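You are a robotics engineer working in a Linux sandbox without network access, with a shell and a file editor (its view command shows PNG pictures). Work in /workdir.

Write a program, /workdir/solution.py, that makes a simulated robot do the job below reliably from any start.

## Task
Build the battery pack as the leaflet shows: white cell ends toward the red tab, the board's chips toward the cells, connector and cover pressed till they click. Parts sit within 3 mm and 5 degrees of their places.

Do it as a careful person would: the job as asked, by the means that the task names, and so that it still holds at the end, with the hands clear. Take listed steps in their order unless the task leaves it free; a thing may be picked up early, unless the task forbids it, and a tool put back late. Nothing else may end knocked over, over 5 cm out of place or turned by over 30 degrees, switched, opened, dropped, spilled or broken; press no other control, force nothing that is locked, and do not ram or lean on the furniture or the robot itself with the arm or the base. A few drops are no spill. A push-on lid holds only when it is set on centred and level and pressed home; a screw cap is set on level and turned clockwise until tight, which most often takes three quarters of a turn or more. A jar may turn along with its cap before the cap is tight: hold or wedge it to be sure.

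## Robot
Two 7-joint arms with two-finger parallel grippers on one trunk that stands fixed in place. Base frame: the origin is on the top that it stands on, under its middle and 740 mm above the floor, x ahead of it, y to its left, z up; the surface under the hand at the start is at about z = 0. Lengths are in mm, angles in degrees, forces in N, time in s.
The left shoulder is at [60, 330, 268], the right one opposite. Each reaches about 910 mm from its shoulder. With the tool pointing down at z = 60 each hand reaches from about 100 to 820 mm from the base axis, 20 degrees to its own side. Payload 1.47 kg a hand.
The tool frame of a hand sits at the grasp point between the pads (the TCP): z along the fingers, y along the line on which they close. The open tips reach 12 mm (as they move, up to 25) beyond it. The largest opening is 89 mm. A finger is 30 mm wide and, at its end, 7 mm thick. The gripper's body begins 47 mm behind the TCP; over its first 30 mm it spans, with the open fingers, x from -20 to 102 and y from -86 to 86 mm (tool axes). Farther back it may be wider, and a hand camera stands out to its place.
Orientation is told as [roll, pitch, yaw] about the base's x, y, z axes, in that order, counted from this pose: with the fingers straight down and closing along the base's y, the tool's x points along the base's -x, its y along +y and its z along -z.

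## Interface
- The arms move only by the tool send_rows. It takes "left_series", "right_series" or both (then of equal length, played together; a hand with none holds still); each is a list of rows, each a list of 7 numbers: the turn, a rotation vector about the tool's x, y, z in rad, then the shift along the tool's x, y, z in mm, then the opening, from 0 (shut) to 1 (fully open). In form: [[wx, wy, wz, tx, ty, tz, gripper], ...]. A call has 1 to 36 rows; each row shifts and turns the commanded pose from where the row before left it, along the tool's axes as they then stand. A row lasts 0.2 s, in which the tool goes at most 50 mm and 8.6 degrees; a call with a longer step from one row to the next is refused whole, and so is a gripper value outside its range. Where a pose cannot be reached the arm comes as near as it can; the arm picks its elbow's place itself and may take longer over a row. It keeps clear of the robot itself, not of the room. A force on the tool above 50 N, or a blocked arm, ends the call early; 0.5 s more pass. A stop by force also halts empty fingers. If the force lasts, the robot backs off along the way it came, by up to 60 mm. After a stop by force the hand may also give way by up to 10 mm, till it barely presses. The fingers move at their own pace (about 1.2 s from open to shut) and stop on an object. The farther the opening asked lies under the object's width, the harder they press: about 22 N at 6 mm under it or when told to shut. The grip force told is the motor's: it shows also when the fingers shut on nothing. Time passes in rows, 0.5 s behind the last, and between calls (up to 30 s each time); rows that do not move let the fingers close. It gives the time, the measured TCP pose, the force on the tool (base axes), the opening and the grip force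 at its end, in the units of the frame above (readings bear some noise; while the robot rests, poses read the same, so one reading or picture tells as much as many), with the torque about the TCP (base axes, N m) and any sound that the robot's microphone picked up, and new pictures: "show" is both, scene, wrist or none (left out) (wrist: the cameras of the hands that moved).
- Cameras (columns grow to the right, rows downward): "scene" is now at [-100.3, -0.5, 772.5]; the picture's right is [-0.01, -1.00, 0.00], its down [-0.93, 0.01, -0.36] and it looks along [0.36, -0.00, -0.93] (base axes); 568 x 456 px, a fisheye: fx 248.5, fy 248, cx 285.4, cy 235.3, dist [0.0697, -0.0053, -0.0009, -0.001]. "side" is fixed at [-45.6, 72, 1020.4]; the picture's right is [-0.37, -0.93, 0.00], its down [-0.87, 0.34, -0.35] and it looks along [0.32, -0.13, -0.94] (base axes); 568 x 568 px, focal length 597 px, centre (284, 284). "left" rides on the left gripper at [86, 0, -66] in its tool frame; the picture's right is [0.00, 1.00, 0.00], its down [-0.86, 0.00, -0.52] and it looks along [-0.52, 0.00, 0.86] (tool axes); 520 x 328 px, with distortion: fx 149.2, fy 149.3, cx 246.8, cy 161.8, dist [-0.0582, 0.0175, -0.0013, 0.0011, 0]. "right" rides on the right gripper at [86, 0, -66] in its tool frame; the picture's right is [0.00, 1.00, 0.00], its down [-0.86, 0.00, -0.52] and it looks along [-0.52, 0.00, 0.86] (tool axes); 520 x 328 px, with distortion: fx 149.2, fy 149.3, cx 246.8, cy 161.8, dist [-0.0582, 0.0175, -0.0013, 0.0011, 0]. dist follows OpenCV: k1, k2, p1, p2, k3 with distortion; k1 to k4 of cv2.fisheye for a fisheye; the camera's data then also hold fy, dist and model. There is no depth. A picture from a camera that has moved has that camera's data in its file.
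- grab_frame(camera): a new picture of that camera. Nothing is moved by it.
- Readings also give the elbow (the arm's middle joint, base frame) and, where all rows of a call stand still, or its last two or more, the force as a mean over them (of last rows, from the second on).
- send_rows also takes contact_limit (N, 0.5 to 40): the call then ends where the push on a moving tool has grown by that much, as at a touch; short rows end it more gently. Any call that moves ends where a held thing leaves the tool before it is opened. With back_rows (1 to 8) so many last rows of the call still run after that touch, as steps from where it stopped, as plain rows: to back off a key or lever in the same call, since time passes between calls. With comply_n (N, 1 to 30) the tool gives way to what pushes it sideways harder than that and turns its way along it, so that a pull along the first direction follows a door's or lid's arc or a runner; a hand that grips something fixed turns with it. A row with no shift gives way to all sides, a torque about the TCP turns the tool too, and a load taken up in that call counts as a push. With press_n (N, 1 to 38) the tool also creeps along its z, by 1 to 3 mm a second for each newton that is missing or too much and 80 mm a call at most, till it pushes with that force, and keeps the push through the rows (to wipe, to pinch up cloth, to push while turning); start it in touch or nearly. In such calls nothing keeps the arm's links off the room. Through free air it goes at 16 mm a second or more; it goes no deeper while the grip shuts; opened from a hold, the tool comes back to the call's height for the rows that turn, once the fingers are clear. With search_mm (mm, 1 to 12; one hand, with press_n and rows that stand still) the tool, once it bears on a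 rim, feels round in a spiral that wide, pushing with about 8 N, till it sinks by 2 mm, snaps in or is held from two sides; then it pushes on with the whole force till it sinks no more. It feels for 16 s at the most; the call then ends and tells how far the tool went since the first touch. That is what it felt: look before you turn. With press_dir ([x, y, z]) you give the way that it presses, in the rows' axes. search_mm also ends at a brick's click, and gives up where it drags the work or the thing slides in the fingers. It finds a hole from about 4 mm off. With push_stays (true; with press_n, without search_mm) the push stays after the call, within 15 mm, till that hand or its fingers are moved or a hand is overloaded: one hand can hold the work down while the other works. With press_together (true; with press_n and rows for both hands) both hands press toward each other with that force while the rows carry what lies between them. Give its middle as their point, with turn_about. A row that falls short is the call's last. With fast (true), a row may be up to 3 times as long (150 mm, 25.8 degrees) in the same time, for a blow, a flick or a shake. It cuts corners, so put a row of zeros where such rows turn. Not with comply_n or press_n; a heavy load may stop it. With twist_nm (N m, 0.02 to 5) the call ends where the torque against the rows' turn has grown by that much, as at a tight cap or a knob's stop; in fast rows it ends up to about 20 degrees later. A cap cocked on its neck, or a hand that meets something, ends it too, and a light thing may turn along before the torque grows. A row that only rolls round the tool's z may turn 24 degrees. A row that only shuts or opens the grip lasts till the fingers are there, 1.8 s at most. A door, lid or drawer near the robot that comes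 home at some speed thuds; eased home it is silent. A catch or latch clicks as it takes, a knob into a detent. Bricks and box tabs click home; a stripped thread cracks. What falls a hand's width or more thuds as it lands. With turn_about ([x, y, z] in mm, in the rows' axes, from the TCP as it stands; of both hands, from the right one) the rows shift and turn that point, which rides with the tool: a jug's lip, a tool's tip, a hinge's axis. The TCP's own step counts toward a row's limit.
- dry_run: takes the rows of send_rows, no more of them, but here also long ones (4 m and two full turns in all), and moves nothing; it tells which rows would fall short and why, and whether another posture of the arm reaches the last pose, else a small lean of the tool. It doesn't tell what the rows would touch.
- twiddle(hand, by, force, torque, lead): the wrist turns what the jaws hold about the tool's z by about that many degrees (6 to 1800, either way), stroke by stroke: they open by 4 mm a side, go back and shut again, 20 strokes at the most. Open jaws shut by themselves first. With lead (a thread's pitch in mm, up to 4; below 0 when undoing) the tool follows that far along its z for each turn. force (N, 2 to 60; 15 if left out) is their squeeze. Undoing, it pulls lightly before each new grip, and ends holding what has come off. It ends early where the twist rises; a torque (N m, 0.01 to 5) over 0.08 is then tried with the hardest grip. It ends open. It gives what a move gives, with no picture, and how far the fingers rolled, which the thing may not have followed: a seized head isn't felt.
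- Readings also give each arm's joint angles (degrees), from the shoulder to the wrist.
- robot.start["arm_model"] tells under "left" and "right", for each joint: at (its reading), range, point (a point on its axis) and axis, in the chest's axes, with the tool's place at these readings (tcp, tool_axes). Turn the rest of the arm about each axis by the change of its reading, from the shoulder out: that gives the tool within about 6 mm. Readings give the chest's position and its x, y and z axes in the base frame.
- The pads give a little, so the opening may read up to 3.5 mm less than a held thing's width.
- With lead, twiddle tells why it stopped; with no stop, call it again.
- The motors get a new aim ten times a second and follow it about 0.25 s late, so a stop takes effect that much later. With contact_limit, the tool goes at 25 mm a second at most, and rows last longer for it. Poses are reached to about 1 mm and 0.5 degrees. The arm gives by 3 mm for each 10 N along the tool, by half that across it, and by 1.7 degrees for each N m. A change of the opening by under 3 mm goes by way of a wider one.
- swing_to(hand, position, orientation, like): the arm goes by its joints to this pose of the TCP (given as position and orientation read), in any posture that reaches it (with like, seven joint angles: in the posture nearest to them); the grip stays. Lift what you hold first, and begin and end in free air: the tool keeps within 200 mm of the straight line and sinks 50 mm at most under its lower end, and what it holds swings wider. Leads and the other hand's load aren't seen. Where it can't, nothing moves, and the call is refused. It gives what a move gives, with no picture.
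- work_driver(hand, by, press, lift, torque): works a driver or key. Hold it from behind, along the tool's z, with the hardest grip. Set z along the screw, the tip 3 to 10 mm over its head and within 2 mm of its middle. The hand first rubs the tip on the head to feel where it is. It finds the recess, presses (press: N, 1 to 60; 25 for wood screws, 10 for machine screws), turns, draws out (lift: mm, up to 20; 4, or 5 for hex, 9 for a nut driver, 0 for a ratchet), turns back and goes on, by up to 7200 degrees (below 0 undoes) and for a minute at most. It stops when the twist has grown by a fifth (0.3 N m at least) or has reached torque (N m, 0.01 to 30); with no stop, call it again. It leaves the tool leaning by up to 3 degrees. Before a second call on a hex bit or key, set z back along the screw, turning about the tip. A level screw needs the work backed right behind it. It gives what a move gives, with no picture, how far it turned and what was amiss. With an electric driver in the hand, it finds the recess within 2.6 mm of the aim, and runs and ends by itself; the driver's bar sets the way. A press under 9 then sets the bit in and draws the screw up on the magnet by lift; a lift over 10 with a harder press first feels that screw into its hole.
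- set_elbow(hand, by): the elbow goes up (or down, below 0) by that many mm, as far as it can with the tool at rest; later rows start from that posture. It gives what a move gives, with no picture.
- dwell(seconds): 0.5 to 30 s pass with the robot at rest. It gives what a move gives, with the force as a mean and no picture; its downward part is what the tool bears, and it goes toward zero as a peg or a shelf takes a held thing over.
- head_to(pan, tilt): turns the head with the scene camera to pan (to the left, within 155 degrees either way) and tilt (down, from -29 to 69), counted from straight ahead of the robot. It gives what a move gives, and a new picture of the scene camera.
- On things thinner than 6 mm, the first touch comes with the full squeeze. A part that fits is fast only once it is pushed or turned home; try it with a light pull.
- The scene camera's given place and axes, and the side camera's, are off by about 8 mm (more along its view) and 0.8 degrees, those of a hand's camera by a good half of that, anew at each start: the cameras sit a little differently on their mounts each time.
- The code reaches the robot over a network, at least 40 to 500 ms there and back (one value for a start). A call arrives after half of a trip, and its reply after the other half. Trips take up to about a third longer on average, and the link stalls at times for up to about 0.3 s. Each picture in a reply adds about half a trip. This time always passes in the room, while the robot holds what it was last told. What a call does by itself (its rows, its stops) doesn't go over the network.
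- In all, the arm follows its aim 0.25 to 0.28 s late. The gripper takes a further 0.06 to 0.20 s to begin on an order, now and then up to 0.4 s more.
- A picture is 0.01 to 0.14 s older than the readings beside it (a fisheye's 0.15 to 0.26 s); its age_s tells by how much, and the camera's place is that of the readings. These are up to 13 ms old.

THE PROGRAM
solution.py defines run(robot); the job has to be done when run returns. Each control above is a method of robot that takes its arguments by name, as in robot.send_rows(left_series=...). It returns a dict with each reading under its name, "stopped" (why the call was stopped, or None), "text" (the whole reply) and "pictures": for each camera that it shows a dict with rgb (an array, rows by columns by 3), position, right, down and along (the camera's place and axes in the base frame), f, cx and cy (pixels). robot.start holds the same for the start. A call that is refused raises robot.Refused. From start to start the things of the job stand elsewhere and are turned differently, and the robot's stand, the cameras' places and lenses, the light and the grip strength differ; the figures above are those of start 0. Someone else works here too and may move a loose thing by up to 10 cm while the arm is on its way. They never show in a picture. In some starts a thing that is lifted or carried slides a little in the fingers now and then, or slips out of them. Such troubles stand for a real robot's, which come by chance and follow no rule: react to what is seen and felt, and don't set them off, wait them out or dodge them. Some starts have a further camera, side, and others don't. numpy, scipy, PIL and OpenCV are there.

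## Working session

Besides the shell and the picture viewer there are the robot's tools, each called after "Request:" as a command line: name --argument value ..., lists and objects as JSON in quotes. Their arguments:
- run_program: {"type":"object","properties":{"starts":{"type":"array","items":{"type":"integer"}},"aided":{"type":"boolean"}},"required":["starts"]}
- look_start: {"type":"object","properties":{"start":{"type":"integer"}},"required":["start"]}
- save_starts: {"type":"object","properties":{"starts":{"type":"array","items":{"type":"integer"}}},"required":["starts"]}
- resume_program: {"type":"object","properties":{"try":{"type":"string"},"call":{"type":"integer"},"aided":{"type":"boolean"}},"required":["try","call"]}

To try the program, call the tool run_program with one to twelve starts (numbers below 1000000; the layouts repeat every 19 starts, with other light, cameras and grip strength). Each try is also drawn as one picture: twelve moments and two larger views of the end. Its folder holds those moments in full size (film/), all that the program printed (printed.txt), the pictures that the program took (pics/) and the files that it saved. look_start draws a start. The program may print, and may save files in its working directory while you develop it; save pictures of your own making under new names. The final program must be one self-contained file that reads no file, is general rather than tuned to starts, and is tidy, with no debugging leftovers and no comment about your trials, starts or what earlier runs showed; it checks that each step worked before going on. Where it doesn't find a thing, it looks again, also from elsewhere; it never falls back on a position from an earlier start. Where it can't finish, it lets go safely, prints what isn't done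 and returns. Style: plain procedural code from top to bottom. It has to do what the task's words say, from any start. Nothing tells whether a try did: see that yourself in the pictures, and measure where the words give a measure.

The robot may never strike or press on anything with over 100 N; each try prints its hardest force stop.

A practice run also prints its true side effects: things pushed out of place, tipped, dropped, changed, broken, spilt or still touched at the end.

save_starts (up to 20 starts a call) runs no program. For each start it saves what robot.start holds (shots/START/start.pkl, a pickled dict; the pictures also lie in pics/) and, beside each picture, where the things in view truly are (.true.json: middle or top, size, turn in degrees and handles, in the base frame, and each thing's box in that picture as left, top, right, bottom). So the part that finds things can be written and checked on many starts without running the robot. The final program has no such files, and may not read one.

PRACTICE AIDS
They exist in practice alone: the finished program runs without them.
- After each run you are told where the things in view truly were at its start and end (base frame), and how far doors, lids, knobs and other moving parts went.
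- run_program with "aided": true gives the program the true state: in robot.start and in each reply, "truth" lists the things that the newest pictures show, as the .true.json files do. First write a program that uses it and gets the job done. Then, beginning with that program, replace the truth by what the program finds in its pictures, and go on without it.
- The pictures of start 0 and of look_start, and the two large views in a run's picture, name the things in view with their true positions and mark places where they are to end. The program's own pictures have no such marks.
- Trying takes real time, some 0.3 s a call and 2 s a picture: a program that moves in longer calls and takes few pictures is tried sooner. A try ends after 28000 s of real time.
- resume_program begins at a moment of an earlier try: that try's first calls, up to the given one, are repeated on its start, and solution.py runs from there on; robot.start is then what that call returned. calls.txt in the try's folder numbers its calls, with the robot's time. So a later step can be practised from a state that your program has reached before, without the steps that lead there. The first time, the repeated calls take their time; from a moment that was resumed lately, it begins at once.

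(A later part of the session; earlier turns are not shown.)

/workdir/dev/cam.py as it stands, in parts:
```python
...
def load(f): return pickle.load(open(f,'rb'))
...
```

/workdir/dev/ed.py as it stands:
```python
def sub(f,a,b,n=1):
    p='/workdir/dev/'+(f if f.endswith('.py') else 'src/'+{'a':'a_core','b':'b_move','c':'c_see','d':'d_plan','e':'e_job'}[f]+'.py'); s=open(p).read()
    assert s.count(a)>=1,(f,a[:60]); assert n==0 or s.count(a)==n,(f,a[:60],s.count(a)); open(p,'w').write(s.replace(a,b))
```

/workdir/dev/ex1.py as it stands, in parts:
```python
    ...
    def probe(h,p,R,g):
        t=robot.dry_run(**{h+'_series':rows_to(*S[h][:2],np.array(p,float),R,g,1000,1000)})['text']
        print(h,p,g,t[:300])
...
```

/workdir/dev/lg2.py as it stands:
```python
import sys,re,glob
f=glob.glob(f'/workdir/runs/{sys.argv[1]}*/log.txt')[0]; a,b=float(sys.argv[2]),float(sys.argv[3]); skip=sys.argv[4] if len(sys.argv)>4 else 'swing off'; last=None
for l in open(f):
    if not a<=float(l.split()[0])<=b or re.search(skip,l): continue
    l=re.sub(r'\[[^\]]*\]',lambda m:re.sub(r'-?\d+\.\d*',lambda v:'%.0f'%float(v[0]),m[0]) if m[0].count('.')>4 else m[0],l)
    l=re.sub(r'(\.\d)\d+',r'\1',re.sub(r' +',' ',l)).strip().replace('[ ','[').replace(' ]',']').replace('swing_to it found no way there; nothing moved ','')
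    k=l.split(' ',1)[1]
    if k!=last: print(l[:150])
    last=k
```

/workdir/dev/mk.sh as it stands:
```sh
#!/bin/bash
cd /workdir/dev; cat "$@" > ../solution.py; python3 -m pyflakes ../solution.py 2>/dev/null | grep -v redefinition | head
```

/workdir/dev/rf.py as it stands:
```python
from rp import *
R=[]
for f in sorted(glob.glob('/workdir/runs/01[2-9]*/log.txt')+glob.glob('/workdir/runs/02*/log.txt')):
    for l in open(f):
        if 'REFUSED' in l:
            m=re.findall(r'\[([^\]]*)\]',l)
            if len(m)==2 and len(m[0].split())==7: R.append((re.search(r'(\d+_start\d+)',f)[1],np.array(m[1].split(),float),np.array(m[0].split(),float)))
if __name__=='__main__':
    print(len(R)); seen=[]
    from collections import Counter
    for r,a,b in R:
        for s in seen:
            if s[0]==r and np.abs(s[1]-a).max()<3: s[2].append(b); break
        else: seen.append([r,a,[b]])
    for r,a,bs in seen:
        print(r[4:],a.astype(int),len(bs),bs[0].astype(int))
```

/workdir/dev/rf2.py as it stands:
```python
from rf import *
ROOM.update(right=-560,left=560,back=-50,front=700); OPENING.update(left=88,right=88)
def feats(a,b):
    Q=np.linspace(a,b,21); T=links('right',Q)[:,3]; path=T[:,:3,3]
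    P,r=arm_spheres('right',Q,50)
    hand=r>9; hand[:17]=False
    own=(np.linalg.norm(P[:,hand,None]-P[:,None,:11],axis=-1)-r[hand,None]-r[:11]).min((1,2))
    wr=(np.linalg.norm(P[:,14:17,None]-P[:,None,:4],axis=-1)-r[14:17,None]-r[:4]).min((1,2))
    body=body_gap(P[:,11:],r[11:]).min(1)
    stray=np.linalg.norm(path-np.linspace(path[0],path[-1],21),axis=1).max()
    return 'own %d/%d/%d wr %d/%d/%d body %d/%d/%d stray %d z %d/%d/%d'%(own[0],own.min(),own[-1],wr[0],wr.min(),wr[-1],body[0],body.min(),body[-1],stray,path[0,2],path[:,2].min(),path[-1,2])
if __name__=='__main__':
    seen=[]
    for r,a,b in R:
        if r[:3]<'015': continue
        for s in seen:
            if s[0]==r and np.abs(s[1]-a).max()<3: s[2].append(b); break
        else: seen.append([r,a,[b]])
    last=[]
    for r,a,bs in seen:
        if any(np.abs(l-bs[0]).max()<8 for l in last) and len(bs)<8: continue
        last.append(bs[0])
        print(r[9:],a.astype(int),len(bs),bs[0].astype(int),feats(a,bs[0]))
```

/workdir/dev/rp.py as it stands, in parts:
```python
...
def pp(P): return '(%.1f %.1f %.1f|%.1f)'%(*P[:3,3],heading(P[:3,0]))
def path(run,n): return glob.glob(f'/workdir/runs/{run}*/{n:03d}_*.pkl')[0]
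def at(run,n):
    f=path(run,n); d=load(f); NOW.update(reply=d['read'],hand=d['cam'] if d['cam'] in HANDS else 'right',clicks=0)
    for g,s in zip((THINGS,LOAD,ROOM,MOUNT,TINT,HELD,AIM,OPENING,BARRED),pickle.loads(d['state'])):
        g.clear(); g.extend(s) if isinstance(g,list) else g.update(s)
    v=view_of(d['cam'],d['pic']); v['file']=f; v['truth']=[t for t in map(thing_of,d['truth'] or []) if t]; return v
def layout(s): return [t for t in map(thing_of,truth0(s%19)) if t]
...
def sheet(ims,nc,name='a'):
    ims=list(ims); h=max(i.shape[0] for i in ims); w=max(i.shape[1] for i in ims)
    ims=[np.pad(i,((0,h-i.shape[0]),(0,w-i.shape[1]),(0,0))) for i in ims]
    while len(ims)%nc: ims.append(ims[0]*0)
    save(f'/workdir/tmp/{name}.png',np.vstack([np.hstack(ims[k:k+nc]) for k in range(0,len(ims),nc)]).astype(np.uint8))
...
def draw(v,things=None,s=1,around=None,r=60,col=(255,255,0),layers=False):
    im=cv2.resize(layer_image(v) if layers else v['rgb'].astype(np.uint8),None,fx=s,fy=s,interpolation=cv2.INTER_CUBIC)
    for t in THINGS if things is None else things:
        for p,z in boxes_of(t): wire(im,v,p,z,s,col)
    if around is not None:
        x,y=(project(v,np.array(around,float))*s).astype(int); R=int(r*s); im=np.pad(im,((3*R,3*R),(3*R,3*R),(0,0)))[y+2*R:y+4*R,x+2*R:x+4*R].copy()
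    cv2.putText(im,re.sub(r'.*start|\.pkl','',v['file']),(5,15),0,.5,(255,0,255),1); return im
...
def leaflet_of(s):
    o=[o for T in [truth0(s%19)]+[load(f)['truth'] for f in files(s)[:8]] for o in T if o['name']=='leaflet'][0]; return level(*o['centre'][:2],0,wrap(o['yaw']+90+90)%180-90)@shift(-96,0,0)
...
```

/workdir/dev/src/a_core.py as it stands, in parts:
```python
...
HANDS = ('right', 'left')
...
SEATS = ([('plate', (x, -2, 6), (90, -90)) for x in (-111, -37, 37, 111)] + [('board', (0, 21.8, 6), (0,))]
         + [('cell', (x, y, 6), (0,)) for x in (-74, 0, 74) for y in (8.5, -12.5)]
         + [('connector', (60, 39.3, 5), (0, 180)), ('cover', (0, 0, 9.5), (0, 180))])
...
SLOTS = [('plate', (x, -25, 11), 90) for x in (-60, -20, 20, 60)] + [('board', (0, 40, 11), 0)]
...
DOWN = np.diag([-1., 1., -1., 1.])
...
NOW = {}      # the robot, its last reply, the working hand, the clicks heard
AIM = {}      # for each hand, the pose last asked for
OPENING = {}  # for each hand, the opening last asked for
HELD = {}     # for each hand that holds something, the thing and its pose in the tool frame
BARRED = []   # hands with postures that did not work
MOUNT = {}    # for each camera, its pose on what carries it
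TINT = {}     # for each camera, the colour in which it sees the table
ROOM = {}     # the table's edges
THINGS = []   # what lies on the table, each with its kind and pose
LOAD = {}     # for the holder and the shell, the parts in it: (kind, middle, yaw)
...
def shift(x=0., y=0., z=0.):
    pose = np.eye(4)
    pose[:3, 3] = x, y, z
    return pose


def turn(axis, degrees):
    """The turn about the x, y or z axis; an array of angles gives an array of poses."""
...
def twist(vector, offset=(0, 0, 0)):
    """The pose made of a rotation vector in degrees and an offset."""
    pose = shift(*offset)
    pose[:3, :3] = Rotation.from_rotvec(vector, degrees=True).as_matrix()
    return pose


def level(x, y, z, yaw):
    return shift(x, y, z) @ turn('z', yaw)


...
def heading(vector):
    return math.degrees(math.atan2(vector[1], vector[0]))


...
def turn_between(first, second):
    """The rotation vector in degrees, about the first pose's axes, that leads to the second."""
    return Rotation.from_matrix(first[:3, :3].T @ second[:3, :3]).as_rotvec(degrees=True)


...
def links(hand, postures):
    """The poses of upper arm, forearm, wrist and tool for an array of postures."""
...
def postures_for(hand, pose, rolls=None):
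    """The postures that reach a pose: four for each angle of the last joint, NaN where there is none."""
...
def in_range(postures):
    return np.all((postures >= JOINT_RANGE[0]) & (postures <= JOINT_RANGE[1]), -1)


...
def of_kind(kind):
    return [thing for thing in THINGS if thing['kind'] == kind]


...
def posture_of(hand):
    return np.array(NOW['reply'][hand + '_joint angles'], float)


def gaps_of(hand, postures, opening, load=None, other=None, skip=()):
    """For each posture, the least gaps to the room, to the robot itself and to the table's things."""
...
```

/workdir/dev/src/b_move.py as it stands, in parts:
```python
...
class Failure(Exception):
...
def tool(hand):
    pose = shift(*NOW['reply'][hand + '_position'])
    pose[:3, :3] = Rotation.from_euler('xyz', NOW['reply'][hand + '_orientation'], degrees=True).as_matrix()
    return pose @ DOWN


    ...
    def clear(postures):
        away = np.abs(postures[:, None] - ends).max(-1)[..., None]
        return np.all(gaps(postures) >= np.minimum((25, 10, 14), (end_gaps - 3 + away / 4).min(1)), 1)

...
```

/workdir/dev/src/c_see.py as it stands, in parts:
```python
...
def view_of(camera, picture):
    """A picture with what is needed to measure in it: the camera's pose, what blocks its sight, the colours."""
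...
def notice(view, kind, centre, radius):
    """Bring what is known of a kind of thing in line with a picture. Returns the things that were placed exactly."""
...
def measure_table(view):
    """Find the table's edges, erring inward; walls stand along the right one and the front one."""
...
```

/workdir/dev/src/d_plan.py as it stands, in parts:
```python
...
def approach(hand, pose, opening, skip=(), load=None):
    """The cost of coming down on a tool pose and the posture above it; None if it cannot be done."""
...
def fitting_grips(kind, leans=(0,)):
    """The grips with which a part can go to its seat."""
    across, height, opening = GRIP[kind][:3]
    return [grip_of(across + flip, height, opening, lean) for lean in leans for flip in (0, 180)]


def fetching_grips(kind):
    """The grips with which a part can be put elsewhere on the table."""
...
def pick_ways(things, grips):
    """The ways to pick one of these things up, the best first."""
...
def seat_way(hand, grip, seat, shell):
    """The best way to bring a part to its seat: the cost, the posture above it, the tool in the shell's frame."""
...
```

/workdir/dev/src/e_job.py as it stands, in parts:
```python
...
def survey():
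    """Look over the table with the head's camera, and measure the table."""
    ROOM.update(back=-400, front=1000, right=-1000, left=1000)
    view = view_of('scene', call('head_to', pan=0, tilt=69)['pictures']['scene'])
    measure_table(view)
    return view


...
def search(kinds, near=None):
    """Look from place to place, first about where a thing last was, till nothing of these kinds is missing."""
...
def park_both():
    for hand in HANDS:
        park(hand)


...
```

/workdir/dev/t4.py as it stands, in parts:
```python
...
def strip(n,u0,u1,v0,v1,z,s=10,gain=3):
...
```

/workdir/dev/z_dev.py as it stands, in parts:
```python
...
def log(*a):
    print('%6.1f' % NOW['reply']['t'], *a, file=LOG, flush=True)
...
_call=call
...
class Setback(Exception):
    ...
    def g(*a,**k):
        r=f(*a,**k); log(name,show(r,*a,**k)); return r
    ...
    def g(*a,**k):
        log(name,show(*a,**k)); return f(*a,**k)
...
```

```bash
cd /workdir/dev; export OMP_NUM_THREADS=1; cat > rf3.py <<'E'
from rf2 import *
for run,q0 in(('017_start83',[-9,-30,40,129,-75,-30,-93]),('017_start81',[-27,-52,44,151,-105,-40,-20]),('017_start88',[6,-11,33,118,-66,-3,5]),('017_start77',[35,-31,-48,132,146,-68,0])):
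    last=[]
    for r,a,b in R:
        if r==run and np.abs(a-q0).max()<4 and not any(np.abs(l-b).max()<15 for l in last):
            last.append(b)
            if len(last)<9: print(r[9:],b.astype(int),feats(a,b), 'tilt %d'%np.degrees(np.arccos(-links('right',b)[0,3,2,2])))
E
python3 rf3.py | sed 's/  */ /g; s/\[ /[/g'; python3 lg2.py 017_start83 190 260 "swing off|fit" | head -12
```

```text
83 [37 -8 12 154 -26 12 -103] own 150/150/215 wr 230/152/152 body 136/133/133 stray 82 z 464/125/125 tilt 24
83 [61 -31 0 165 0 46 -118] own 150/146/146 wr 230/111/111 body 136/75/75 stray 131 z 464/117/117 tilt 0
83 [61 -24 0 168 0 36 61] own 150/150/170 wr 230/96/96 body 136/67/67 stray 126 z 464/77/77 tilt 0
83 [61 -13 -11 153 -3 43 44] own 150/150/230 wr 230/171/171 body 136/136/137 stray 144 z 464/101/101 tilt 3
83 [45 -16 0 143 3 40 37] own 150/150/246 wr 230/208/208 body 136/136/172 stray 138 z 464/188/188 tilt 11
83 [30 -34 4 173 -8 35 26] own 150/142/142 wr 230/62/62 body 136/41/41 stray 132 z 464/92/92 tilt 9
83 [53 -8 22 146 1 20 23] own 150/150/224 wr 230/199/199 body 136/14/14 stray 105 z 464/160/160 tilt 21
83 [20 -29 28 139 -23 13 -32] own 150/150/216 wr 230/214/214 body 136/115/115 stray 47 z 464/403/403 tilt 58
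81 [9 -30 22 152 -52 -3 -30] own 140/140/188 wr 146/142/145 body 96/96/129 stray 57 z 246/246/314 tilt 57
81 [9 -30 22 152 -52 -3 59] own 140/140/188 wr 146/142/145 body 96/96/129 stray 57 z 246/246/314 tilt 57
81 [-6 -24 38 136 -53 6 39] own 140/140/200 wr 146/146/212 body 96/96/156 stray 52 z 246/246/379 tilt 62
81 [0 -38 21 153 -57 6 44] own 140/140/200 wr 146/141/142 body 96/96/125 stray 58 z 246/246/349 tilt 62
81 [40 -17 -4 135 -48 8 34] own 140/140/204 wr 146/146/216 body 96/96/200 stray 117 z 246/246/368 tilt 55
81 [28 -32 -1 144 -58 -16 23] own 140/140/170 wr 146/146/180 body 96/96/168 stray 68 z 246/246/475 tilt 77
81 [47 -19 -12 140 -62 -8 55] own 140/140/179 wr 146/146/195 body 96/96/185 stray 100 z 246/246/378 tilt 63
81 [19 -35 22 157 -52 -2 -56] own 140/140/188 wr 146/122/122 body 96/96/106 stray 54 z 246/246/304 tilt 57
88 [-50 -62 74 160 -114 -69 -45] own 185/65/65 wr 262/104/104 body 178/38/38 stray 97 z 472/77/77 tilt 0
88 [-31 -47 75 157 -93 -47 -27] own 185/130/130 wr 262/119/119 body 178/50/50 stray 88 z 472/86/86 tilt 23
88 [-50 -62 74 160 -114 -69 135] own 185/96/96 wr 262/104/104 body 178/58/61 stray 97 z 472/77/77 tilt 0
88 [-31 -66 59 167 -108 -65 106] own 185/72/72 wr 262/65/65 body 178/47/47 stray 85 z 472/106/106 tilt 17
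88 [-46 -65 69 157 -107 -80 118] own 185/115/115 wr 262/118/118 body 178/42/42 stray 95 z 472/116/116 tilt 11
88 [-36 -43 63 155 -115 -63 110] own 185/117/117 wr 262/126/126 body 178/95/95 stray 69 z 472/128/128 tilt 16
77 [14 -25 -3 146 84 -15 55] own 102/102/167 wr 233/167/167 body 103/103/151 stray 88 z 245/245/339 tilt 61
77 [37 -32 -35 141 76 -12 -21] own 102/102/173 wr 233/186/186 body 103/103/177 stray 91 z 245/245/371 tilt 66
77 [14 -25 -3 146 84 -15 -34] own 102/102/167 wr 233/167/167 body 103/103/151 stray 88 z 245/245/339 tilt 61
193.2 lower z 36.5 of 29.0 True
195.0 press 6 N -> z 36.2 F [-1.0, 0.3, 5.1]
201.9 lower z 45.3 of 40.4 True
203.8 press 5 N -> z 45.1 F [-0.8, 0.2, 4.9]
205.5 press_home plate -0.3 True
206.6 fill DONE 1 plate
209.3 pick plate left cost 6.3 grip 0.0 (222.9 -329.7 13.0|14.0) [68 53 15 65 -13 64 96]
222.7 lower z 36.5 of 36.0 False
238.8 lower z 44.6 of 29.0 True
240.7 press 6 N -> z 44.4 F [0.4, -0.3, 3.6]
244.5 lower z 44.4 of 29.0 True
246.4 press 6 N -> z 44.2 F [-1.7, 2.0, 7.0]
```

```bash
cd /workdir/dev; export OMP_NUM_THREADS=1; cat > ex10.py <<'E'

def run(robot):
    NOW.update(robot=robot, reply=robot.start, hand='right', clicks=0)
    LOAD.update(holder=list(SLOTS), shell=[])
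    for hand in HANDS: AIM[hand], OPENING[hand] = tool(hand), 88.5
    survey(); park_both(); survey()
    h='left'; out=[]; rng=np.random.default_rng(5)
    def ok(a,b):
        Q=np.linspace(a,b,15); g=gaps_of(h,Q,OPENING[h],None,posture_of('right')).min(0); path=links(h,Q)[:,3,:3,3]
        return in_range(b) and g[0]>110 and g[1]>50 and g[2]>110 and np.linalg.norm(path-np.linspace(path[0],path[-1],15),axis=1).max()<150 and path[:,2].min()>min(path[0,2],path[-1,2])-35
    def go(b):
        a=posture_of(h); P=links(h,b)[0,3]
        try:
            _call('swing_to',hand=h,position=P[:3,3].tolist(),orientation=Rotation.from_matrix((P@DOWN)[:3,:3]).as_euler('xyz',degrees=True).tolist(),like=b.tolist()); out.append((a,b,posture_of(h),NOW['reply']['stopped'])); AIM[h]=P; r=True
        except robot.Refused: out.append((a,b,None,None)); r=False
        pickle.dump(out,open('probe.pkl','wb')); return r
    lo,hi=np.array([-90,-70,-90,70,-150,-75,-150]),np.array([60,40,90,160,150,130,150]); fails=0
    while len(out)<500:
        a=posture_of(h); b=a+rng.normal(0,rng.choice([6,20,40]),7)
        if np.any(b<lo-5) or np.any(b>hi+5): b=np.clip(b,lo,hi)
        if not ok(a,b): continue
        fails=0 if go(b) else fails+1
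        if NOW['reply']['stopped'] or fails>60: break
    print(len(out),fails,NOW['reply']['stopped'])
E
./mk.sh src/*.py z_dev.py ex10.py
```

```text
(no output)
```

Request:
run_program --starts '[27]'

```text
start 27: the program ran to its end; ended at 843 s after 504 calls; force stops 0; side effects: none; picture: runs/018_start27/film.png
truly, at the start (base frame, mm): battery shell middle [318.0, -9.0, 6.0], turned -86.0 degrees; battery cell middle [202.0, 217.0, 9.0], turned 79.0 degrees; battery cell middle [398.0, 392.0, 9.0], turned -96.0 degrees; battery cell middle [440.0, 209.0, 9.0], turned -106.0 degrees; battery cell middle [111.0, 72.0, 9.0], turned -38.0 degrees; battery cell middle [503.0, 349.0, 9.0], turned -35.0 degrees; battery cell middle [201.0, -75.0, 9.0], turned -5.0 degrees; contact plate middle [332.0, -237.0, 13.0], turned -109.0 degrees; contact plate middle [319.0, -274.0, 13.0], turned -109.0 degrees; contact plate middle [306.0, -312.0, 13.0], turned -109.0 degrees; contact plate middle [293.0, -350.0, 13.0], turned -109.0 degrees; protection board middle [374.0, -314.0, 13.0], turned -109.0 degrees; connector block middle [208.0, -242.0, 8.0], turned -60.0 degrees; battery cover middle [418.0, 9.0, 10.0], turned -86.0 degrees; leaflet middle [570.0, -61.0, 133.0], turned -91.0 degrees; slotted plate holder middle [336.0, -301.0, 5.0], turned -109.0 degrees
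truly, at the end (base frame, mm): battery shell middle [318.0, -9.0, 6.0], turned -86.0 degrees; battery cell middle [202.0, 217.0, 9.0], turned 79.0 degrees; battery cell middle [398.0, 392.0, 9.0], turned -96.0 degrees; battery cell middle [440.0, 209.0, 9.0], turned -106.0 degrees; battery cell middle [111.0, 72.0, 9.0], turned -38.0 degrees; battery cell middle [503.0, 349.0, 9.0], turned -35.0 degrees; battery cell middle [201.0, -75.0, 9.0], turned -5.0 degrees; contact plate middle [332.0, -237.0, 13.0], turned -109.0 degrees; contact plate middle [319.0, -274.0, 13.0], turned -109.0 degrees; contact plate middle [306.0, -312.0, 13.0], turned -109.0 degrees; contact plate middle [293.0, -350.0, 13.0], turned -109.0 degrees; protection board middle [374.0, -314.0, 13.0], turned -109.0 degrees; connector block middle [208.0, -242.0, 8.0], turned -60.0 degrees; battery cover middle [418.0, 9.0, 10.0], turned -86.0 degrees
500 0 None
```

```bash
cd /workdir/dev; export OMP_NUM_THREADS=1; cat > pr.py <<'E'
from rf2 import *
D=load('/workdir/runs/018_start27/probe.pkl')
print(len(D),sum(d[2] is None for d in D))
k=0
for a,b,c,s in D:
    if c is None:
        k+=1
        if k<32: print(a.astype(int),b.astype(int),feats(a,b),'t%d>%d'%tuple(np.degrees(np.arccos(-links('right',[a,b])[:,3,2,2]))))
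A=np.array([np.r_[a,b,c is None] for a,b,c,s in D])
for lo in range(-80,130,20):
    m=(A[:,12]>=lo)&(A[:,12]<lo+20); print(lo,m.sum(),int(A[m,14].sum()),end=' | ')
print(); print(np.percentile([np.abs(c-b).max() for a,b,c,s in D if c is not None],[50,90,99,100]))
E
python3 pr.py | sed 's/  */ /g; s/\[ /[/g'
```

```text
500 21
[34 -42 27 157 68 -77 132] [36 -60 27 158 67 -75 135] own 119/119/119 wr 119/112/112 body 81/76/79 stray 4 z 591/591/649 t119>130
[12 -47 -16 143 83 -69 81] [-27 -70 -1 150 77 -75 46] own 122/120/120 wr 179/152/152 body 167/134/134 stray 33 z 510/510/597 t82>102
[-44 -34 -14 160 48 -69 149] [36 -64 -6 140 23 -75 127] own 122/120/120 wr 110/110/210 body 94/94/184 stray 129 z 498/498/814 t101>151
[11 -22 -2 104 78 126 -37] [18 -16 -2 130 120 113 -76] own 175/175/204 wr 288/229/229 body 148/148/213 stray 24 z 627/624/624 t76>127
[-88 -7 -33 139 150 98 -76] [-89 -59 -4 145 150 103 -73] own 264/253/253 wr 210/190/190 body 187/149/149 stray 66 z 525/525/798 t138>148
[-55 -9 -58 90 66 90 -110] [-82 40 -52 75 136 88 -115] own 266/266/271 wr 312/312/336 body 291/291/310 stray 60 z 596/520/520 t73>104
[-40 1 -49 76 107 130 -110] [-44 6 12 150 150 130 -60] own 143/143/181 wr 330/166/166 body 309/146/146 stray 70 z 751/442/442 t93>149
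[-13 -11 -61 106 95 129 -150] [-57 -70 -49 160 105 113 -140] own 117/117/176 wr 284/104/104 body 265/85/85 stray 77 z 653/642/642 t108>147
[62 -10 74 75 -71 47 -120] [57 -14 67 70 -72 59 -118] own 247/247/258 wr 333/333/337 body 197/111/111 stray 6 z 784/784/834 t96>99
[56 -4 74 118 -21 25 -89] [50 -3 78 121 -21 32 -83] own 230/230/238 wr 275/268/268 body 105/84/84 stray 1 z 329/270/270 t41>31
[56 -4 74 118 -21 25 -89] [63 -8 62 122 -25 22 -90] own 230/227/227 wr 275/266/266 body 105/73/73 stray 2 z 329/327/330 t41>44
[56 -4 74 118 -21 25 -89] [61 -3 66 119 -26 26 -93] own 230/230/231 wr 275/271/271 body 105/79/79 stray 0 z 329/315/315 t41>40
[57 -19 77 91 0 -33 54] [58 6 78 74 8 -35 65] own 155/153/153 wr 326/326/346 body 201/61/61 stray 24 z 835/835/941 t124>137
[37 -50 68 113 86 -77 -51] [41 -45 77 107 91 -75 -47] own 119/119/120 wr 270/270/282 body 43/43/59 stray 3 z 720/690/690 t136>129
[51 -70 76 115 -35 -13 -16] [41 -24 55 77 -102 3 -42] own 179/179/192 wr 276/276/329 body 248/54/54 stray 84 z 413/413/829 t90>116
[64 11 78 116 40 -56 -20] [60 16 79 106 3 -67 -52] own 131/124/124 wr 272/272/303 body 93/50/50 stray 13 z 555/555/730 t100>134
[57 23 83 143 -141 -73 -142] [58 18 88 139 -150 -75 -144] own 74/70/70 wr 193/193/208 body 57/57/65 stray 1 z 276/253/253 t68>56
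[60 -25 52 121 -84 -1 -129] [60 -21 41 70 -95 22 -98] own 186/186/216 wr 255/255/337 body 64/64/64 stray 64 z 450/450/966 t75>130
[59 10 74 130 -96 11 -61] [37 0 90 88 -81 29 -79] own 202/202/226 wr 224/224/314 body 68/62/72 stray 54 z 201/201/646 t46>87
[54 -16 89 118 -105 48 -27] [50 -59 80 99 -109 65 -41] own 247/247/262 wr 261/261/297 body 216/216/277 stray 60 z 429/429/681 t94>155
[49 -66 86 98 -70 77 57] [28 -70 61 110 -94 78 56] own 268/268/269 wr 299/277/277 body 279/93/93 stray 31 z 577/577/763 t134>154
-80 89 6 | -60 43 0 | -40 37 1 | -20 27 0 | 0 43 1 | 20 30 5 | 40 52 1 | 60 27 2 | 80 42 1 | 100 53 3 | 120 57 1 | 
[1.6 5.2 58.1 203.9]
```

```bash
cd /workdir/dev; for s in 83 88 81; do grep -v "fit #\|swing off" /workdir/runs/017_start$s/log.txt | sed 's/  */ /g; s/\(\.[0-9]\)[0-9]*/\1/g; s/\([0-9]\)\.[0-9]*\([] ]\)/\1\2/g; s/swing_to it found no way there; nothing moved//' | grep -B5 -A1 -m1 REFUSED | cut -c1-150; echo; done; grep -v "fit #" /workdir/runs/017_start83/log.txt | sed 's/  */ /g; s/\(\.[0-9]\)[0-9]*/\1/g; s/\([0-9]\)\.[0-9]*\([] ]\)/\1\2/g; s/swing_to it found no way there; nothing moved//' | grep -B6 -m2 REFUSED | tail -8| cut -c1-150
```

```text
 267 press 5 N -> z 45 F [1.2, 0.8, 4]
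 268 press_home plate -0 True
 269 fill DONE 2 plate
 272 pick plate right cost 9 grip 0 (242 -407 13.0|14.0) [-121 -60 72 162 -116 -67 -117]
 289 lower z 36 of 36 False
 296 REFUSED  [ 1 -38 33 136 -62 -19 -100 ] [ -58 -52 67 104 -125 -75 -81]
 300 REFUSED  [ 37 -8 12 154 -26 12 -103] [ -9 -30 40 129 -75 -30 -93]

 304 press 5 N -> z 45 F [-0.5, 0.4, 4]
 306 press_home plate -0 True
 307 fill DONE 3 plate
 309 pick plate left cost 8 grip 0 (232 -303 13.0|-7.2) [74 45 -0 75 0 59 67]
 319 lower z 35 of 36 False
 329 REFUSED  [ -50 -62 74 160 -114 -69 -45 ] [ 6 -11 33 118 -66 -3 5]
 329 REFUSED  [ -49 -65 66 157 -121 -76 -43 ] [ 6 -11 33 118 -66 -3 5]

 696 fill DONE 11 cell
 700 pick connector right cost 0 grip 0 (176 10 8.0|102.3) [ 71 -5 0 150 0 34 -31]
 715 search {} co(17,-119)
 715 SETBACK the connector was not where it was last seen #77
 715 pick connector left cost 8 grip 0 (17 -118 8.0|35.3) [ 52 58 72 99 120 -69 -3]
 723 REFUSED  [ 52 58 72 99 120 -69 -3] [ 49 19 31 122 67 -30 35]
 723 REFUSED  [ 51 56 75 97 123 -73 -5] [ 49 19 31 122 67 -30 35]

 268 press_home plate -0 True
 269 fill DONE 2 plate
 271 swing off 7 [ 65 6 0 137 -0 36 -114] [ 58 6 7 136 -1 37 -113] None
 272 pick plate right cost 9 grip 0 (242 -407 13.0|14.0) [-121 -60 72 162 -116 -67 -117]
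 283 swing off 5 [-121 -60 72 162 -116 -67 -117] [-119 -54 71 161 -119 -62 -113] None
 289 lower z 36 of 36 False
 296 REFUSED  [ 1 -38 33 136 -62 -19 -100 ] [ -58 -52 67 104 -125 -75 -81]
 300 REFUSED  [ 37 -8 12 154 -26 12 -103] [ -9 -30 40 129 -75 -30 -93]
```

```bash
cd /workdir/dev; export OMP_NUM_THREADS=1; cat > rf4.py <<'E'
from rf2 import *
def f2(a,b):
    T=links('right',np.linspace(a,b,21))[:,3]; z=T[:,:3,2]; g=-T[:,2,:3]; ang=lambda u,v:np.degrees(np.arccos(np.clip(np.sum(u*v,-1),-1,1)))
    tilt=ang(g,[0,0,1]); v=turn_between(T[0],T[-1]); S=np.array([T[0]@twist(v*s) for s in np.linspace(0,1,21)])
    return 'tilt %d/%d-%d/%d g %d/%d dz %d dg %d'%(tilt[0],tilt.min(),tilt.max(),tilt[-1],ang(g,g[0]).max(),ang(g[-1],g[0]),ang(z,S[:,:3,2]).max(),ang(g,-S[:,2,:3]).max())
print('ok',f2([-119,-54,71,161,-119,-62,-113],[-58,-52,67,104,-125,-75,-81]),'|',f2([-58,-52,67,104,-125,-75,-81],[-9,-30,40,129,-75,-30,-93]))
print('no',f2([-58,-52,67,104,-125,-75,-81],[1,-38,33,136,-62,-19,-100]))
for run,q0 in(('017_start83',[-9,-30,40,129,-75,-30,-93]),('017_start81',[-27,-52,44,151,-105,-40,-20]),('017_start88',[6,-11,33,118,-66,-3,5]),('017_start77',[35,-31,-48,132,146,-68,0]),('016_start70',[-5,-42,35,168,-53,-12,42])):
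    last=[]
    for r,a,b in R:
        if r==run and np.abs(a-q0).max()<4 and not any(np.abs(l-b).max()<15 for l in last):
            last.append(b)
            if len(last)<6: print(r[9:],f2(a,b))
E
python3 rf4.py
```

```text
ok tilt 0/0-24/24 g 24/24 dz 2 dg 3 | tilt 24/24-75/75 g 65/65 dz 11 dg 11
no tilt 24/24-81/81 g 71/71 dz 15 dg 16
83 tilt 74/24-74/24 g 55/55 dz 10 dg 12
83 tilt 74/0-75/0 g 74/74 dz 20 dg 20
83 tilt 74/0-75/0 g 109/74 dz 41 dg 96
83 tilt 74/3-76/3 g 104/72 dz 48 dg 94
83 tilt 74/11-77/11 g 111/82 dz 45 dg 104
81 tilt 47/47-64/57 g 39/39 dz 11 dg 10
81 tilt 47/47-64/57 g 95/95 dz 10 dg 10
81 tilt 47/47-67/62 g 85/85 dz 8 dg 8
81 tilt 47/47-67/62 g 85/85 dz 6 dg 6
81 tilt 47/47-71/55 g 88/88 dz 20 dg 20
88 tilt 72/0-72/0 g 72/72 dz 18 dg 26
88 tilt 72/23-72/23 g 63/63 dz 9 dg 11
88 tilt 72/0-72/0 g 72/72 dz 29 dg 15
88 tilt 72/17-72/17 g 63/63 dz 21 dg 12
88 tilt 72/11-73/11 g 78/78 dz 28 dg 19
77 tilt 9/9-61/61 g 53/52 dz 16 dg 13
77 tilt 9/9-66/66 g 58/58 dz 5 dg 5
77 tilt 9/9-61/61 g 56/56 dz 6 dg 8
70 tilt 54/0-55/0 g 54/54 dz 15 dg 13
70 tilt 54/20-55/20 g 36/36 dz 11 dg 10
```

```bash
cd /workdir/dev; for f in /workdir/runs/01[5-7]*/log.txt; do grep -v "fit #\|swing off" $f | grep -A4 "pick .* grip [1-9]" | sed 's/  */ /g; s/\(\.[0-9]\)[0-9]*/\1/g; s/\[.*//' | cut -c1-60 | tr '\n' '|' | sed 's/--|/\n/g' | cut -c1-200 | head -3; echo; done | grep . | head -20
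```

```text
 542.4 pick cell right cost 3.7 grip 2.5 (134.3 197.7 9.0|-1| 551.6 lower z 26.1 of 26.4 False| 567.3 lower z 42.5 of 42.3 False| 574.2 fill DONE 11 cell| 574.2 pick connector left cost 1.0 grip 0.0 (
 489.3 pick cell right cost 3.4 grip 2.4 (107.5 206.0 9.0|-7| 492.6 REFUSED swing_to it found no way there; nothing moved| 496.1 REFUSED swing_to it found no way there; nothing moved| 498.4 REFUSED sw
 500.0 pick cell right cost 4.8 grip 2.4 (107.5 206.0 9.0|-7| 500.0 REFUSED swing_to it found no way there; nothing moved| 503.3 REFUSED swing_to it found no way there; nothing moved| 504.4 REFUSED sw
 505.4 pick cell right cost 6.7 grip 2.2 (107.5 206.0 9.0|-7| 505.4 REFUSED swing_to it found no way there; nothing moved| 508.1 REFUSED swing_to it found no way there; nothing moved| 509.1 REFUSED sw
 473.6 pick cell right cost 9.3 grip 2.5 (195.4 256.2 9.0|13| 488.4 move err 4.9 d 21 | 488.4 lower z 31.3 of 26.4 False| 488.4 SETBACK the fingers did not get down to the cell #81| 489.6 move err 5.0
 490.9 pick cell right cost 9.9 grip 2.5 (468.6 118.3 9.0|10| 501.9 lower z 30.2 of 26.4 True| 501.9 SETBACK the fingers did not get down to the cell #82| 504.4 pick cell right cost 9.8 grip 2.5 (468.
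 578.2 pick cell right cost 7.7 grip 2.5 (75.7 182.6 9.0|74.| 597.8 lower z 26.7 of 26.4 False| 617.1 lower z 42.2 of 42.3 False| 622.7 fill DONE 10 cell| 625.9 pick cell right cost 7.2 grip 5.0 (14.3
 498.9 pick cell left cost 13.4 grip 5.0 (167.1 389.2 9.0|-1| 504.9 SETBACK the cell lies otherwise than it seemed #64| 504.9 pick cell right cost 11.4 grip 4.7 (47.2 230.4 9.0|62| 515.8 REFUSED swing
 520.5 pick cell right cost 11.2 grip 4.7 (47.2 230.4 9.0|62| 520.5 REFUSED swing_to it found no way there; nothing moved| 524.0 REFUSED swing_to it found no way there; nothing moved| 525.2 REFUSED sw
 526.3 pick cell right cost 11.6 grip 4.7 (47.2 230.4 9.0|62| 526.3 REFUSED swing_to it found no way there; nothing moved| 530.1 REFUSED swing_to it found no way there; nothing moved| 531.3 REFUSED sw
 457.5 pick cell right cost 10.2 grip 2.5 (93.1 221.1 9.0|-1| 471.4 lower z 26.5 of 26.4 False| 483.6 lower z 42.7 of 42.3 False| 487.8 fill DONE 9 cell| 489.9 pick cell left cost 13.0 grip 5.6 (152.4
 499.2 pick cell left cost 12.0 grip 5.6 (152.4 376.3 9.0|45| 499.2 REFUSED swing_to it found no way there; nothing moved| 501.2 REFUSED swing_to it found no way there; nothing moved| 501.2 REFUSED sw
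 502.4 pick cell left cost 12.0 grip 5.6 (152.4 376.3 9.0|45| 502.4 REFUSED swing_to it found no way there; nothing moved| 505.4 REFUSED swing_to it found no way there; nothing moved| 506.3 REFUSED sw
 593.1 pick cell left cost 17.1 grip 5.0 (110.5 419.1 9.0|17| 608.8 lower z 24.3 of 24.6 False| 613.5 move err 3.1 d 41 | 626.8 lower z 42.2 of 42.3 False| 631.4 fill DONE 11 cell|
 538.1 pick cell left cost 6.6 grip 2.5 (78.4 100.3 9.0|-128| 554.7 lower z 25.8 of 26.4 False| 569.7 lower z 42.7 of 42.3 False| 575.1 fill DONE 9 cell| 577.8 pick cell right cost 10.8 grip 5.0 (158.
```

```bash
cd /workdir/dev; export OMP_NUM_THREADS=1; python3 - <<'E'
from ed import sub
sub('a',"[[-165, -105, -165, 30, -165, -85, -162], [165, 108, 165, 175, 165, 168, 162]]","[[-165, -105, -165, 30, -165, 0, -162], [165, 108, 165, 174, 165, 168, 162]]")
sub('a',"""    straight = np.maximum(80 - postures[:, 3], 0) / 12 + np.maximum(25 - np.abs(postures[:, 5]), 0) / 8
""","""    straight = np.maximum(80 - postures[:, 3], 0) / 12
""")
sub('d',"np.maximum((15, 20, 0.8) - gaps, 0) @ (0.4, 0.5, 5)","np.maximum((15, 35, 0.8) - gaps, 0) @ (0.4, 0.25, 5)")
E
cat > fe3.py <<'E'
from rp import *
WALL={}
def world(L):
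    THINGS.clear(); HELD.clear(); BARRED.clear(); OPENING.update(left=16,right=16); NOW.update(hand='right')
    T=layout(L); THINGS.extend(t for t in T if t['kind'] not in('plate','board')); LOAD.update(holder=list(SLOTS),shell=[])
    if not of_kind('holder'):
        b=[t for t in T if t['kind']=='board'][0]['pose']; p=np.mean([t['pose'][:3,3] for t in T if t['kind']=='plate'],0); d=b[:3,3]-p
        THINGS.append({'kind':'holder','pose':level(*b[:2,3],2,heading(d)-90)@shift(0,-40,0)})
    try: lf=leaflet_of(L); THINGS.append({'kind':'leaflet','pose':lf}); fr=lf[0,3]+215
    except Exception: fr=of_kind('cover')[0]['pose'][0,3]+270
    ROOM.update(right=-520 if L!=0 else -560,left=560,back=-50,front=fr)
    for t in THINGS: t['rough']=False
def slots(kind): return [{'kind':kind,'pose':of_kind('holder')[0]['pose']@level(*s[1],s[2]),'slot':s} for s in LOAD['holder'] if s[0]==kind]
def show(w): return '%s%.0f'%(w['hand'][0],w['cost']) if w and w['cost']<1e9 else '--'
if __name__=='__main__':
  for L in [int(a) for a in sys.argv[1:]] or range(19):
    world(L); sh=of_kind('shell')[0]['pose']; o='L%d seats '%L
    for h in HANDS:
        o+=h[0]+':'+','.join('%.0f'%w[0] if w else '-' for w in [seat_way(h,fitting_grips(s[0])[0]['pose'],s,sh) for s in (SEATS[0],SEATS[3],SEATS[4],SEATS[-2],SEATS[-1])])+' '
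    o+='| slots '+' '.join(show((pick_ways([t],fitting_grips(t['kind'])) or [None])[0]) for t in slots('plate')+slots('board'))
    o+=' | co '+' '.join(show((pick_ways([t],fitting_grips(t['kind'])) or [None])[0]) for t in of_kind('connector')+of_kind('cover'))
    o+=' | cells '
    for t in of_kind('cell'):
        w=(pick_ways([t],fitting_grips('cell')) or [None])[0]
        if not w or w['cost']>6:
            o+='(%d,%d)'%tuple(t['pose'][:2,3])+show((pick_ways([t],fitting_grips('cell',(0,15,-15,30,-30,45,-45))) or [None])[0])+'/'+show((pick_ways([t],fetching_grips('cell')) or [None])[0])+' '
    print(o,flush=True)
E
time python3 fe3.py
```

```text
L0 seats r:-,1,-,1,- l:10,0,2,0,0 | slots r0 r0 r0 r0 r0 | co r0 r2 | cells (495,131)l20/r2 (539,158)l5/l6 
L1 seats r:0,5,0,0,0 l:0,0,0,0,0 | slots r0 r0 r0 r0 r0 | co -- r1 | cells (196,256)r9/r2 (468,118)r9/r2 
L2 seats r:0,0,0,0,0 l:0,0,0,0,0 | slots r0 r0 r1 r6 r0 | co l1 r1 | cells 
L3 seats r:0,0,0,0,0 l:0,0,0,0,0 | slots l1 l1 l1 l2 r1 | co r5 r1 | cells 
L4 seats r:0,0,0,0,0 l:0,0,0,0,0 | slots l1 l1 l4 l11 r1 | co r1 r0 | cells 
L5 seats r:0,1,0,0,0 l:0,0,1,0,0 | slots l1 l1 l3 l8 r1 | co r13 r0 | cells (76,182)r9/r7 (15,159)r7/r9 
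L6 seats r:0,0,0,0,0 l:0,0,0,0,0 | slots r0 r1 r1 r1 r0 | co l1 r0 | cells 
L7 seats r:0,-,0,1,0 l:0,0,3,0,0 | slots l6 l9 l15 -- l3 | co l2 r0 | cells (98,-7)l16/r6 (63,-165)r6/r6 (202,81)r3/r2 (7,99)r13/l9 
L8 seats r:0,0,0,0,0 l:0,0,1,0,0 | slots r0 r1 r2 l5 r0 | co l1 r0 | cells 
L9 seats r:0,0,0,0,0 l:0,0,0,0,0 | slots r1 r1 l1 r1 r0 | co r7 r3 | cells (258,378)l4/r4 (526,277)--/-- 
L10 seats r:-,0,4,0,0 l:0,0,0,0,0 | slots r1 r1 r0 r1 r3 | co l4 r4 | cells (459,326)--/-- (498,237)--/-- (108,206)r20/r6 
L11 seats r:-,0,0,0,0 l:-,0,11,1,12 | slots r0 r0 r0 r3 r0 | co l2 r0 | cells 
L12 seats r:0,0,5,1,2 l:4,-,1,12,0 | slots l1 l1 l1 l4 l1 | co r1 r0 | cells (215,324)r3/r3 (181,417)l8/l9 
L13 seats r:0,4,0,0,0 l:1,0,0,0,1 | slots r0 r0 r0 l1 r0 | co l1 r0 | cells (165,389)l19/l15 (48,229)--/r12 
L14 seats r:0,0,0,0,0 l:0,0,0,0,0 | slots l1 l1 l1 l5 r1 | co r0 r0 | cells (491,184)r13/l4 
L15 seats r:0,0,0,0,0 l:0,0,2,0,0 | slots r0 r1 r2 r8 r0 | co l3 r0 | cells (158,373)--/l16 (94,222)r10/r10 
L16 seats r:0,0,0,0,0 l:0,0,0,0,0 | slots r0 r0 r0 r0 r0 | co l10 r3 | cells 
L17 seats r:0,0,0,0,0 l:0,0,0,0,0 | slots l1 l1 l1 l10 l1 | co r0 r0 | cells (72,131)r8/r5 (110,419)l19/l18 
L18 seats r:0,3,0,0,0 l:0,0,2,0,0 | slots r2 r1 r1 -- r0 | co l9 r1 | cells (79,101)l9/r4 (78,-60)r15/r4 
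real	0m50.485s
user	0m48.289s
sys	0m0.754s
```

```bash
cd /workdir/dev; export OMP_NUM_THREADS=1; cat > rooms.py <<'E'
from rp import *
import ast
RO={}; LF={}
for f in glob.glob('/workdir/runs/01[5-8]*/log.txt'):
    s=int(re.search(r'start(\d+)',f)[1]); l=[l for l in open(f) if 'measure_table' in l]
    RO[s%19]=ast.literal_eval(l[-1].split('measure_table')[1].strip())
for L in range(19):
    st=load(f'/workdir/shots/{L}/start.pkl'); NOW.update(reply=st); MOUNT.clear(); TINT.clear(); HELD.clear(); THINGS.clear(); LOAD.update(holder=list(SLOTS),shell=[])
    ROOM.update(back=-400, front=1000, right=-1000, left=1000); v=view_of('scene',st['pictures']['scene']); measure_table(v)
    if L not in RO: RO[L]=dict(ROOM); print('from shot',L,RO[L])
    try: LF[L]=leaflet_of(L)
    except Exception:
        notice(v,'leaflet',(0,0),1000); LF[L]=THINGS[0]['pose'] if THINGS else shift(RO[L]['front']-205); print('leaflet',L,len(THINGS),pp(LF[L]))
pickle.dump((RO,LF),open('/workdir/tmp/rooms.pkl','wb')); print({L:RO[L]['right'] for L in sorted(RO)})
E
python3 rooms.py; python3 - <<'E'
import re
s=open('/workdir/dev/fe3.py').read()
a=s.index("    try: lf="); b=s.index("    for t in THINGS: t['rough']")
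s=s[:a]+"    THINGS.append({'kind':'leaflet','pose':LF[L]}); ROOM.update(RO[L])\n"+s[b:]
s=s.replace("WALL={}","RO,LF=load('/workdir/tmp/rooms.pkl')")
open('/workdir/dev/fe3.py','w').write(s)
E
python3 fe3.py 1 2 4 5 7 9 10 13 15 16 17 18
```

```text
from shot 9 {'back': np.int64(-64), 'front': np.int64(700), 'right': np.int64(-580), 'left': np.int64(628)}
leaflet 9 1 (515.1 -25.4 0.0|-0.3)
leaflet 10 1 (473.9 -62.4 0.0|-0.5)
from shot 16 {'back': np.int64(-56), 'front': np.int64(716), 'right': np.int64(-616), 'left': np.int64(596)}
leaflet 16 1 (534.7 -7.7 0.0|-0.1)
{0: -716, 1: -736, 2: -692, 3: -572, 4: -620, 5: -628, 6: -608, 7: -648, 8: -600, 9: np.int64(-580), 10: -664, 11: -668, 12: -572, 13: -524, 14: -580, 15: -640, 16: np.int64(-616), 17: -568, 18: -708}
L1 seats r:0,5,0,0,0 l:0,0,0,0,0 | slots r0 r0 r0 r0 r0 | co -- r1 | cells (196,256)r9/r2 (468,118)r9/r2 
L2 seats r:0,0,0,0,0 l:0,0,0,0,0 | slots r0 r0 r1 r1 r0 | co l1 r1 | cells 
L4 seats r:0,0,0,0,0 l:0,0,0,0,0 | slots l1 l1 l4 l11 r1 | co r1 r0 | cells 
L5 seats r:0,1,0,0,0 l:0,0,1,0,0 | slots l1 l1 l3 l8 r1 | co r12 r0 | cells (76,182)r9/r7 (15,159)r7/r9 
L7 seats r:0,-,0,1,0 l:0,0,3,0,0 | slots l6 l9 l15 -- l3 | co l2 r0 | cells (98,-7)l16/r6 (63,-165)r6/r6 (202,81)r3/r2 (7,99)r13/l9 
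L9 seats r:0,0,0,0,0 l:0,0,0,0,0 | slots r1 r1 l1 r1 r0 | co r0 r0 | cells (258,378)l4/r4 
L10 seats r:-,0,4,0,0 l:0,0,0,0,0 | slots r1 r1 r0 r0 r0 | co l4 r0 | cells (108,206)r20/r6 
L13 seats r:0,4,0,0,0 l:1,0,0,0,1 | slots r0 r0 r0 l1 r0 | co l1 r0 | cells (165,389)l19/l15 (48,229)--/r12 
L15 seats r:0,0,0,0,0 l:0,0,2,0,0 | slots r0 r1 r2 r8 r0 | co l3 r0 | cells (158,373)--/l16 (94,222)r10/r10 
L16 seats r:0,0,0,0,0 l:0,0,0,0,0 | slots r0 r0 r0 r0 r0 | co l10 r0 | cells 
L17 seats r:0,0,0,0,0 l:0,0,0,0,0 | slots l1 l1 l1 l10 l1 | co r0 r0 | cells (72,131)r8/r5 (110,419)l19/l18 
L18 seats r:0,3,0,0,0 l:0,0,2,0,0 | slots r2 r1 r1 r0 r0 | co l9 r1 | cells (79,101)l9/r4 (78,-60)r15/r4 
```

```bash
cd /workdir/dev; export OMP_NUM_THREADS=1; cat > fe4.py <<'E'
from fe3 import *
world(1); THINGS[:]=of_kind('leaflet')
for r in (150,170,185,200,215,230,250):
    o='r%d '%r
    for lean in (0,10,20,30):
        P=shift(60+r,-330,33)@turn('y',lean)@turn('z',180)@DOWN   # fingers point toward the column, camera outside?
        best=None
        for yaw in (0,180):
            f=approach('right',shift(60+r,-330,8)@turn('y',lean)@turn('z',yaw)@shift(z=25)@DOWN,16)
            if f and (best is None or f[0]<best[0]): best=f
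        o+='| %s '%('%.0f %s'%(best[0],best[1][:6].astype(int)) if best else '--')
    print(re.sub(' +',' ',o))
P=shift(60+190,-330,33)@DOWN; q=postures_for('right',P); q=q[np.isfinite(q[:,0])]; q=q[(q[:,5]>0)&(q[:,1]<0)&(q[:,3]<179)]
print(np.c_[q,gaps_of('right',q,16)][::2].astype(int))
E
python3 fe4.py
```

```text
r150 | -- | -- | 2 [ 0 -32 0 171 0 60] | 0 [ 0 -18 0 162 0 65] 
r170 | -- | 11 [-57 -80 68 170 59 90] | 1 [ 0 -26 0 167 0 58] | 0 [ 0 -14 0 158 0 65] 
r185 | -- | 7 [-41 -49 50 171 39 63] | 0 [ 0 -22 0 164 0 57] | 0 [ 0 -11 0 156 0 65] 
r200 | -- | 2 [ 0 -31 0 171 0 50] | 0 [ 0 -19 0 162 0 57] | 0 [ 0 -8 0 153 0 65] 
r215 | 13 [-53 -74 67 172 65 77] | 1 [ 0 -27 0 168 0 48] | 0 [ 0 -16 0 159 0 56] | 0 [ 0 -5 0 150 0 65] 
r230 | 9 [-46 -54 58 171 54 59] | 1 [ 0 -23 0 165 0 47] | 0 [ 0 -12 0 156 0 56] | 0 [ 0 -2 0 147 0 65] 
r250 | 2 [ 0 -28 0 171 0 37] | 0 [ 0 -18 0 162 0 46] | 0 [ 0 -9 0 152 0 56] | 0 [ 0 0 0 143 0 66] 
[[  50  -93  -86  177  -86   93 -132   85   -7    7]
 [  50 -112  -92  177  -93  112 -132   80   -7    7]]
```

```bash
cd /workdir/dev; export OMP_NUM_THREADS=1; for s in 77 93 89 81 94; do echo -n "$s: "; grep SETBACK /workdir/runs/017_start$s/log.txt | grep -v "finds no way" | sed 's/^ *[0-9.]* SETBACK the //; s/was not where it was last seen/LOST/' | head -7 | tr '\n' ';'; echo; done
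```

```text
77: holder LOST #38;holder LOST #39;holder LOST #40;holder LOST #41;holder LOST #42;holder LOST #43;holder LOST #44;
93: plate does not go into its seat #37;fingers did not get down to the plate #41;connector LOST #78;connector LOST #79;connector LOST #80;connector LOST #81;connector LOST #83;
89: cell lies otherwise than it seemed #64;cell lies otherwise than it seemed #65;cell lies otherwise than it seemed #66;cell lies otherwise than it seemed #67;cell LOST #74;cell LOST #76;cell LOST #78;
81: connector LOST #77;
94: cell is not in the hand #44;left arm was stopped on its way: stopped (left hand): the held thing left the tool; the commanded pose is now the measured one #57;cell is not in the hand #57;shell LOST #72;shell LOST #75;shell LOST #78;
```

```bash
cd /workdir/dev; export OMP_NUM_THREADS=1; cat > w1.py <<'E'
from rp import *
ims=[]
for run,n in(('017_start77',38),('017_start93',78),('017_start89',74),('017_start89',64),('017_start81',77),('017_start94',72)):
    v=at(run,n); ims.append(draw(v))
sheet(ims,3)
E
python3 w1.py; python3 lg2.py 017_start94 560 640 "swing off|lower|press" | grep -B6 -m1 "shell was not"
```

```text
590.0 fit #69 cell (157.7 236.4 9.0|-62.5) d (-1.7 4.4 0.0|-2.5) [97] 23
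590.0 fit #69 cell (157.7 236.4 9.0|-62.5) d (-0.7 -10.0 0.0|-2.5) [97] 23
590.0 fit #69 cell (141.4 267.8 9.0|117.2) d (-2.2 -7.0 0.0|-14.8) [57] 0
606.3 fit #71 shell (291.4 -150.3 6.0|-85.0) d (0.2 0.1 0.0|0.0) [82 41] 47
609.9 fit #72 shell (291.5 -149.3 6.0|-84.7) d (1.4 2.0 0.0|-0.7) [87] 32
609.9 search {} sh(291,-149)
609.9 SETBACK the shell was not where it was last seen #72
```

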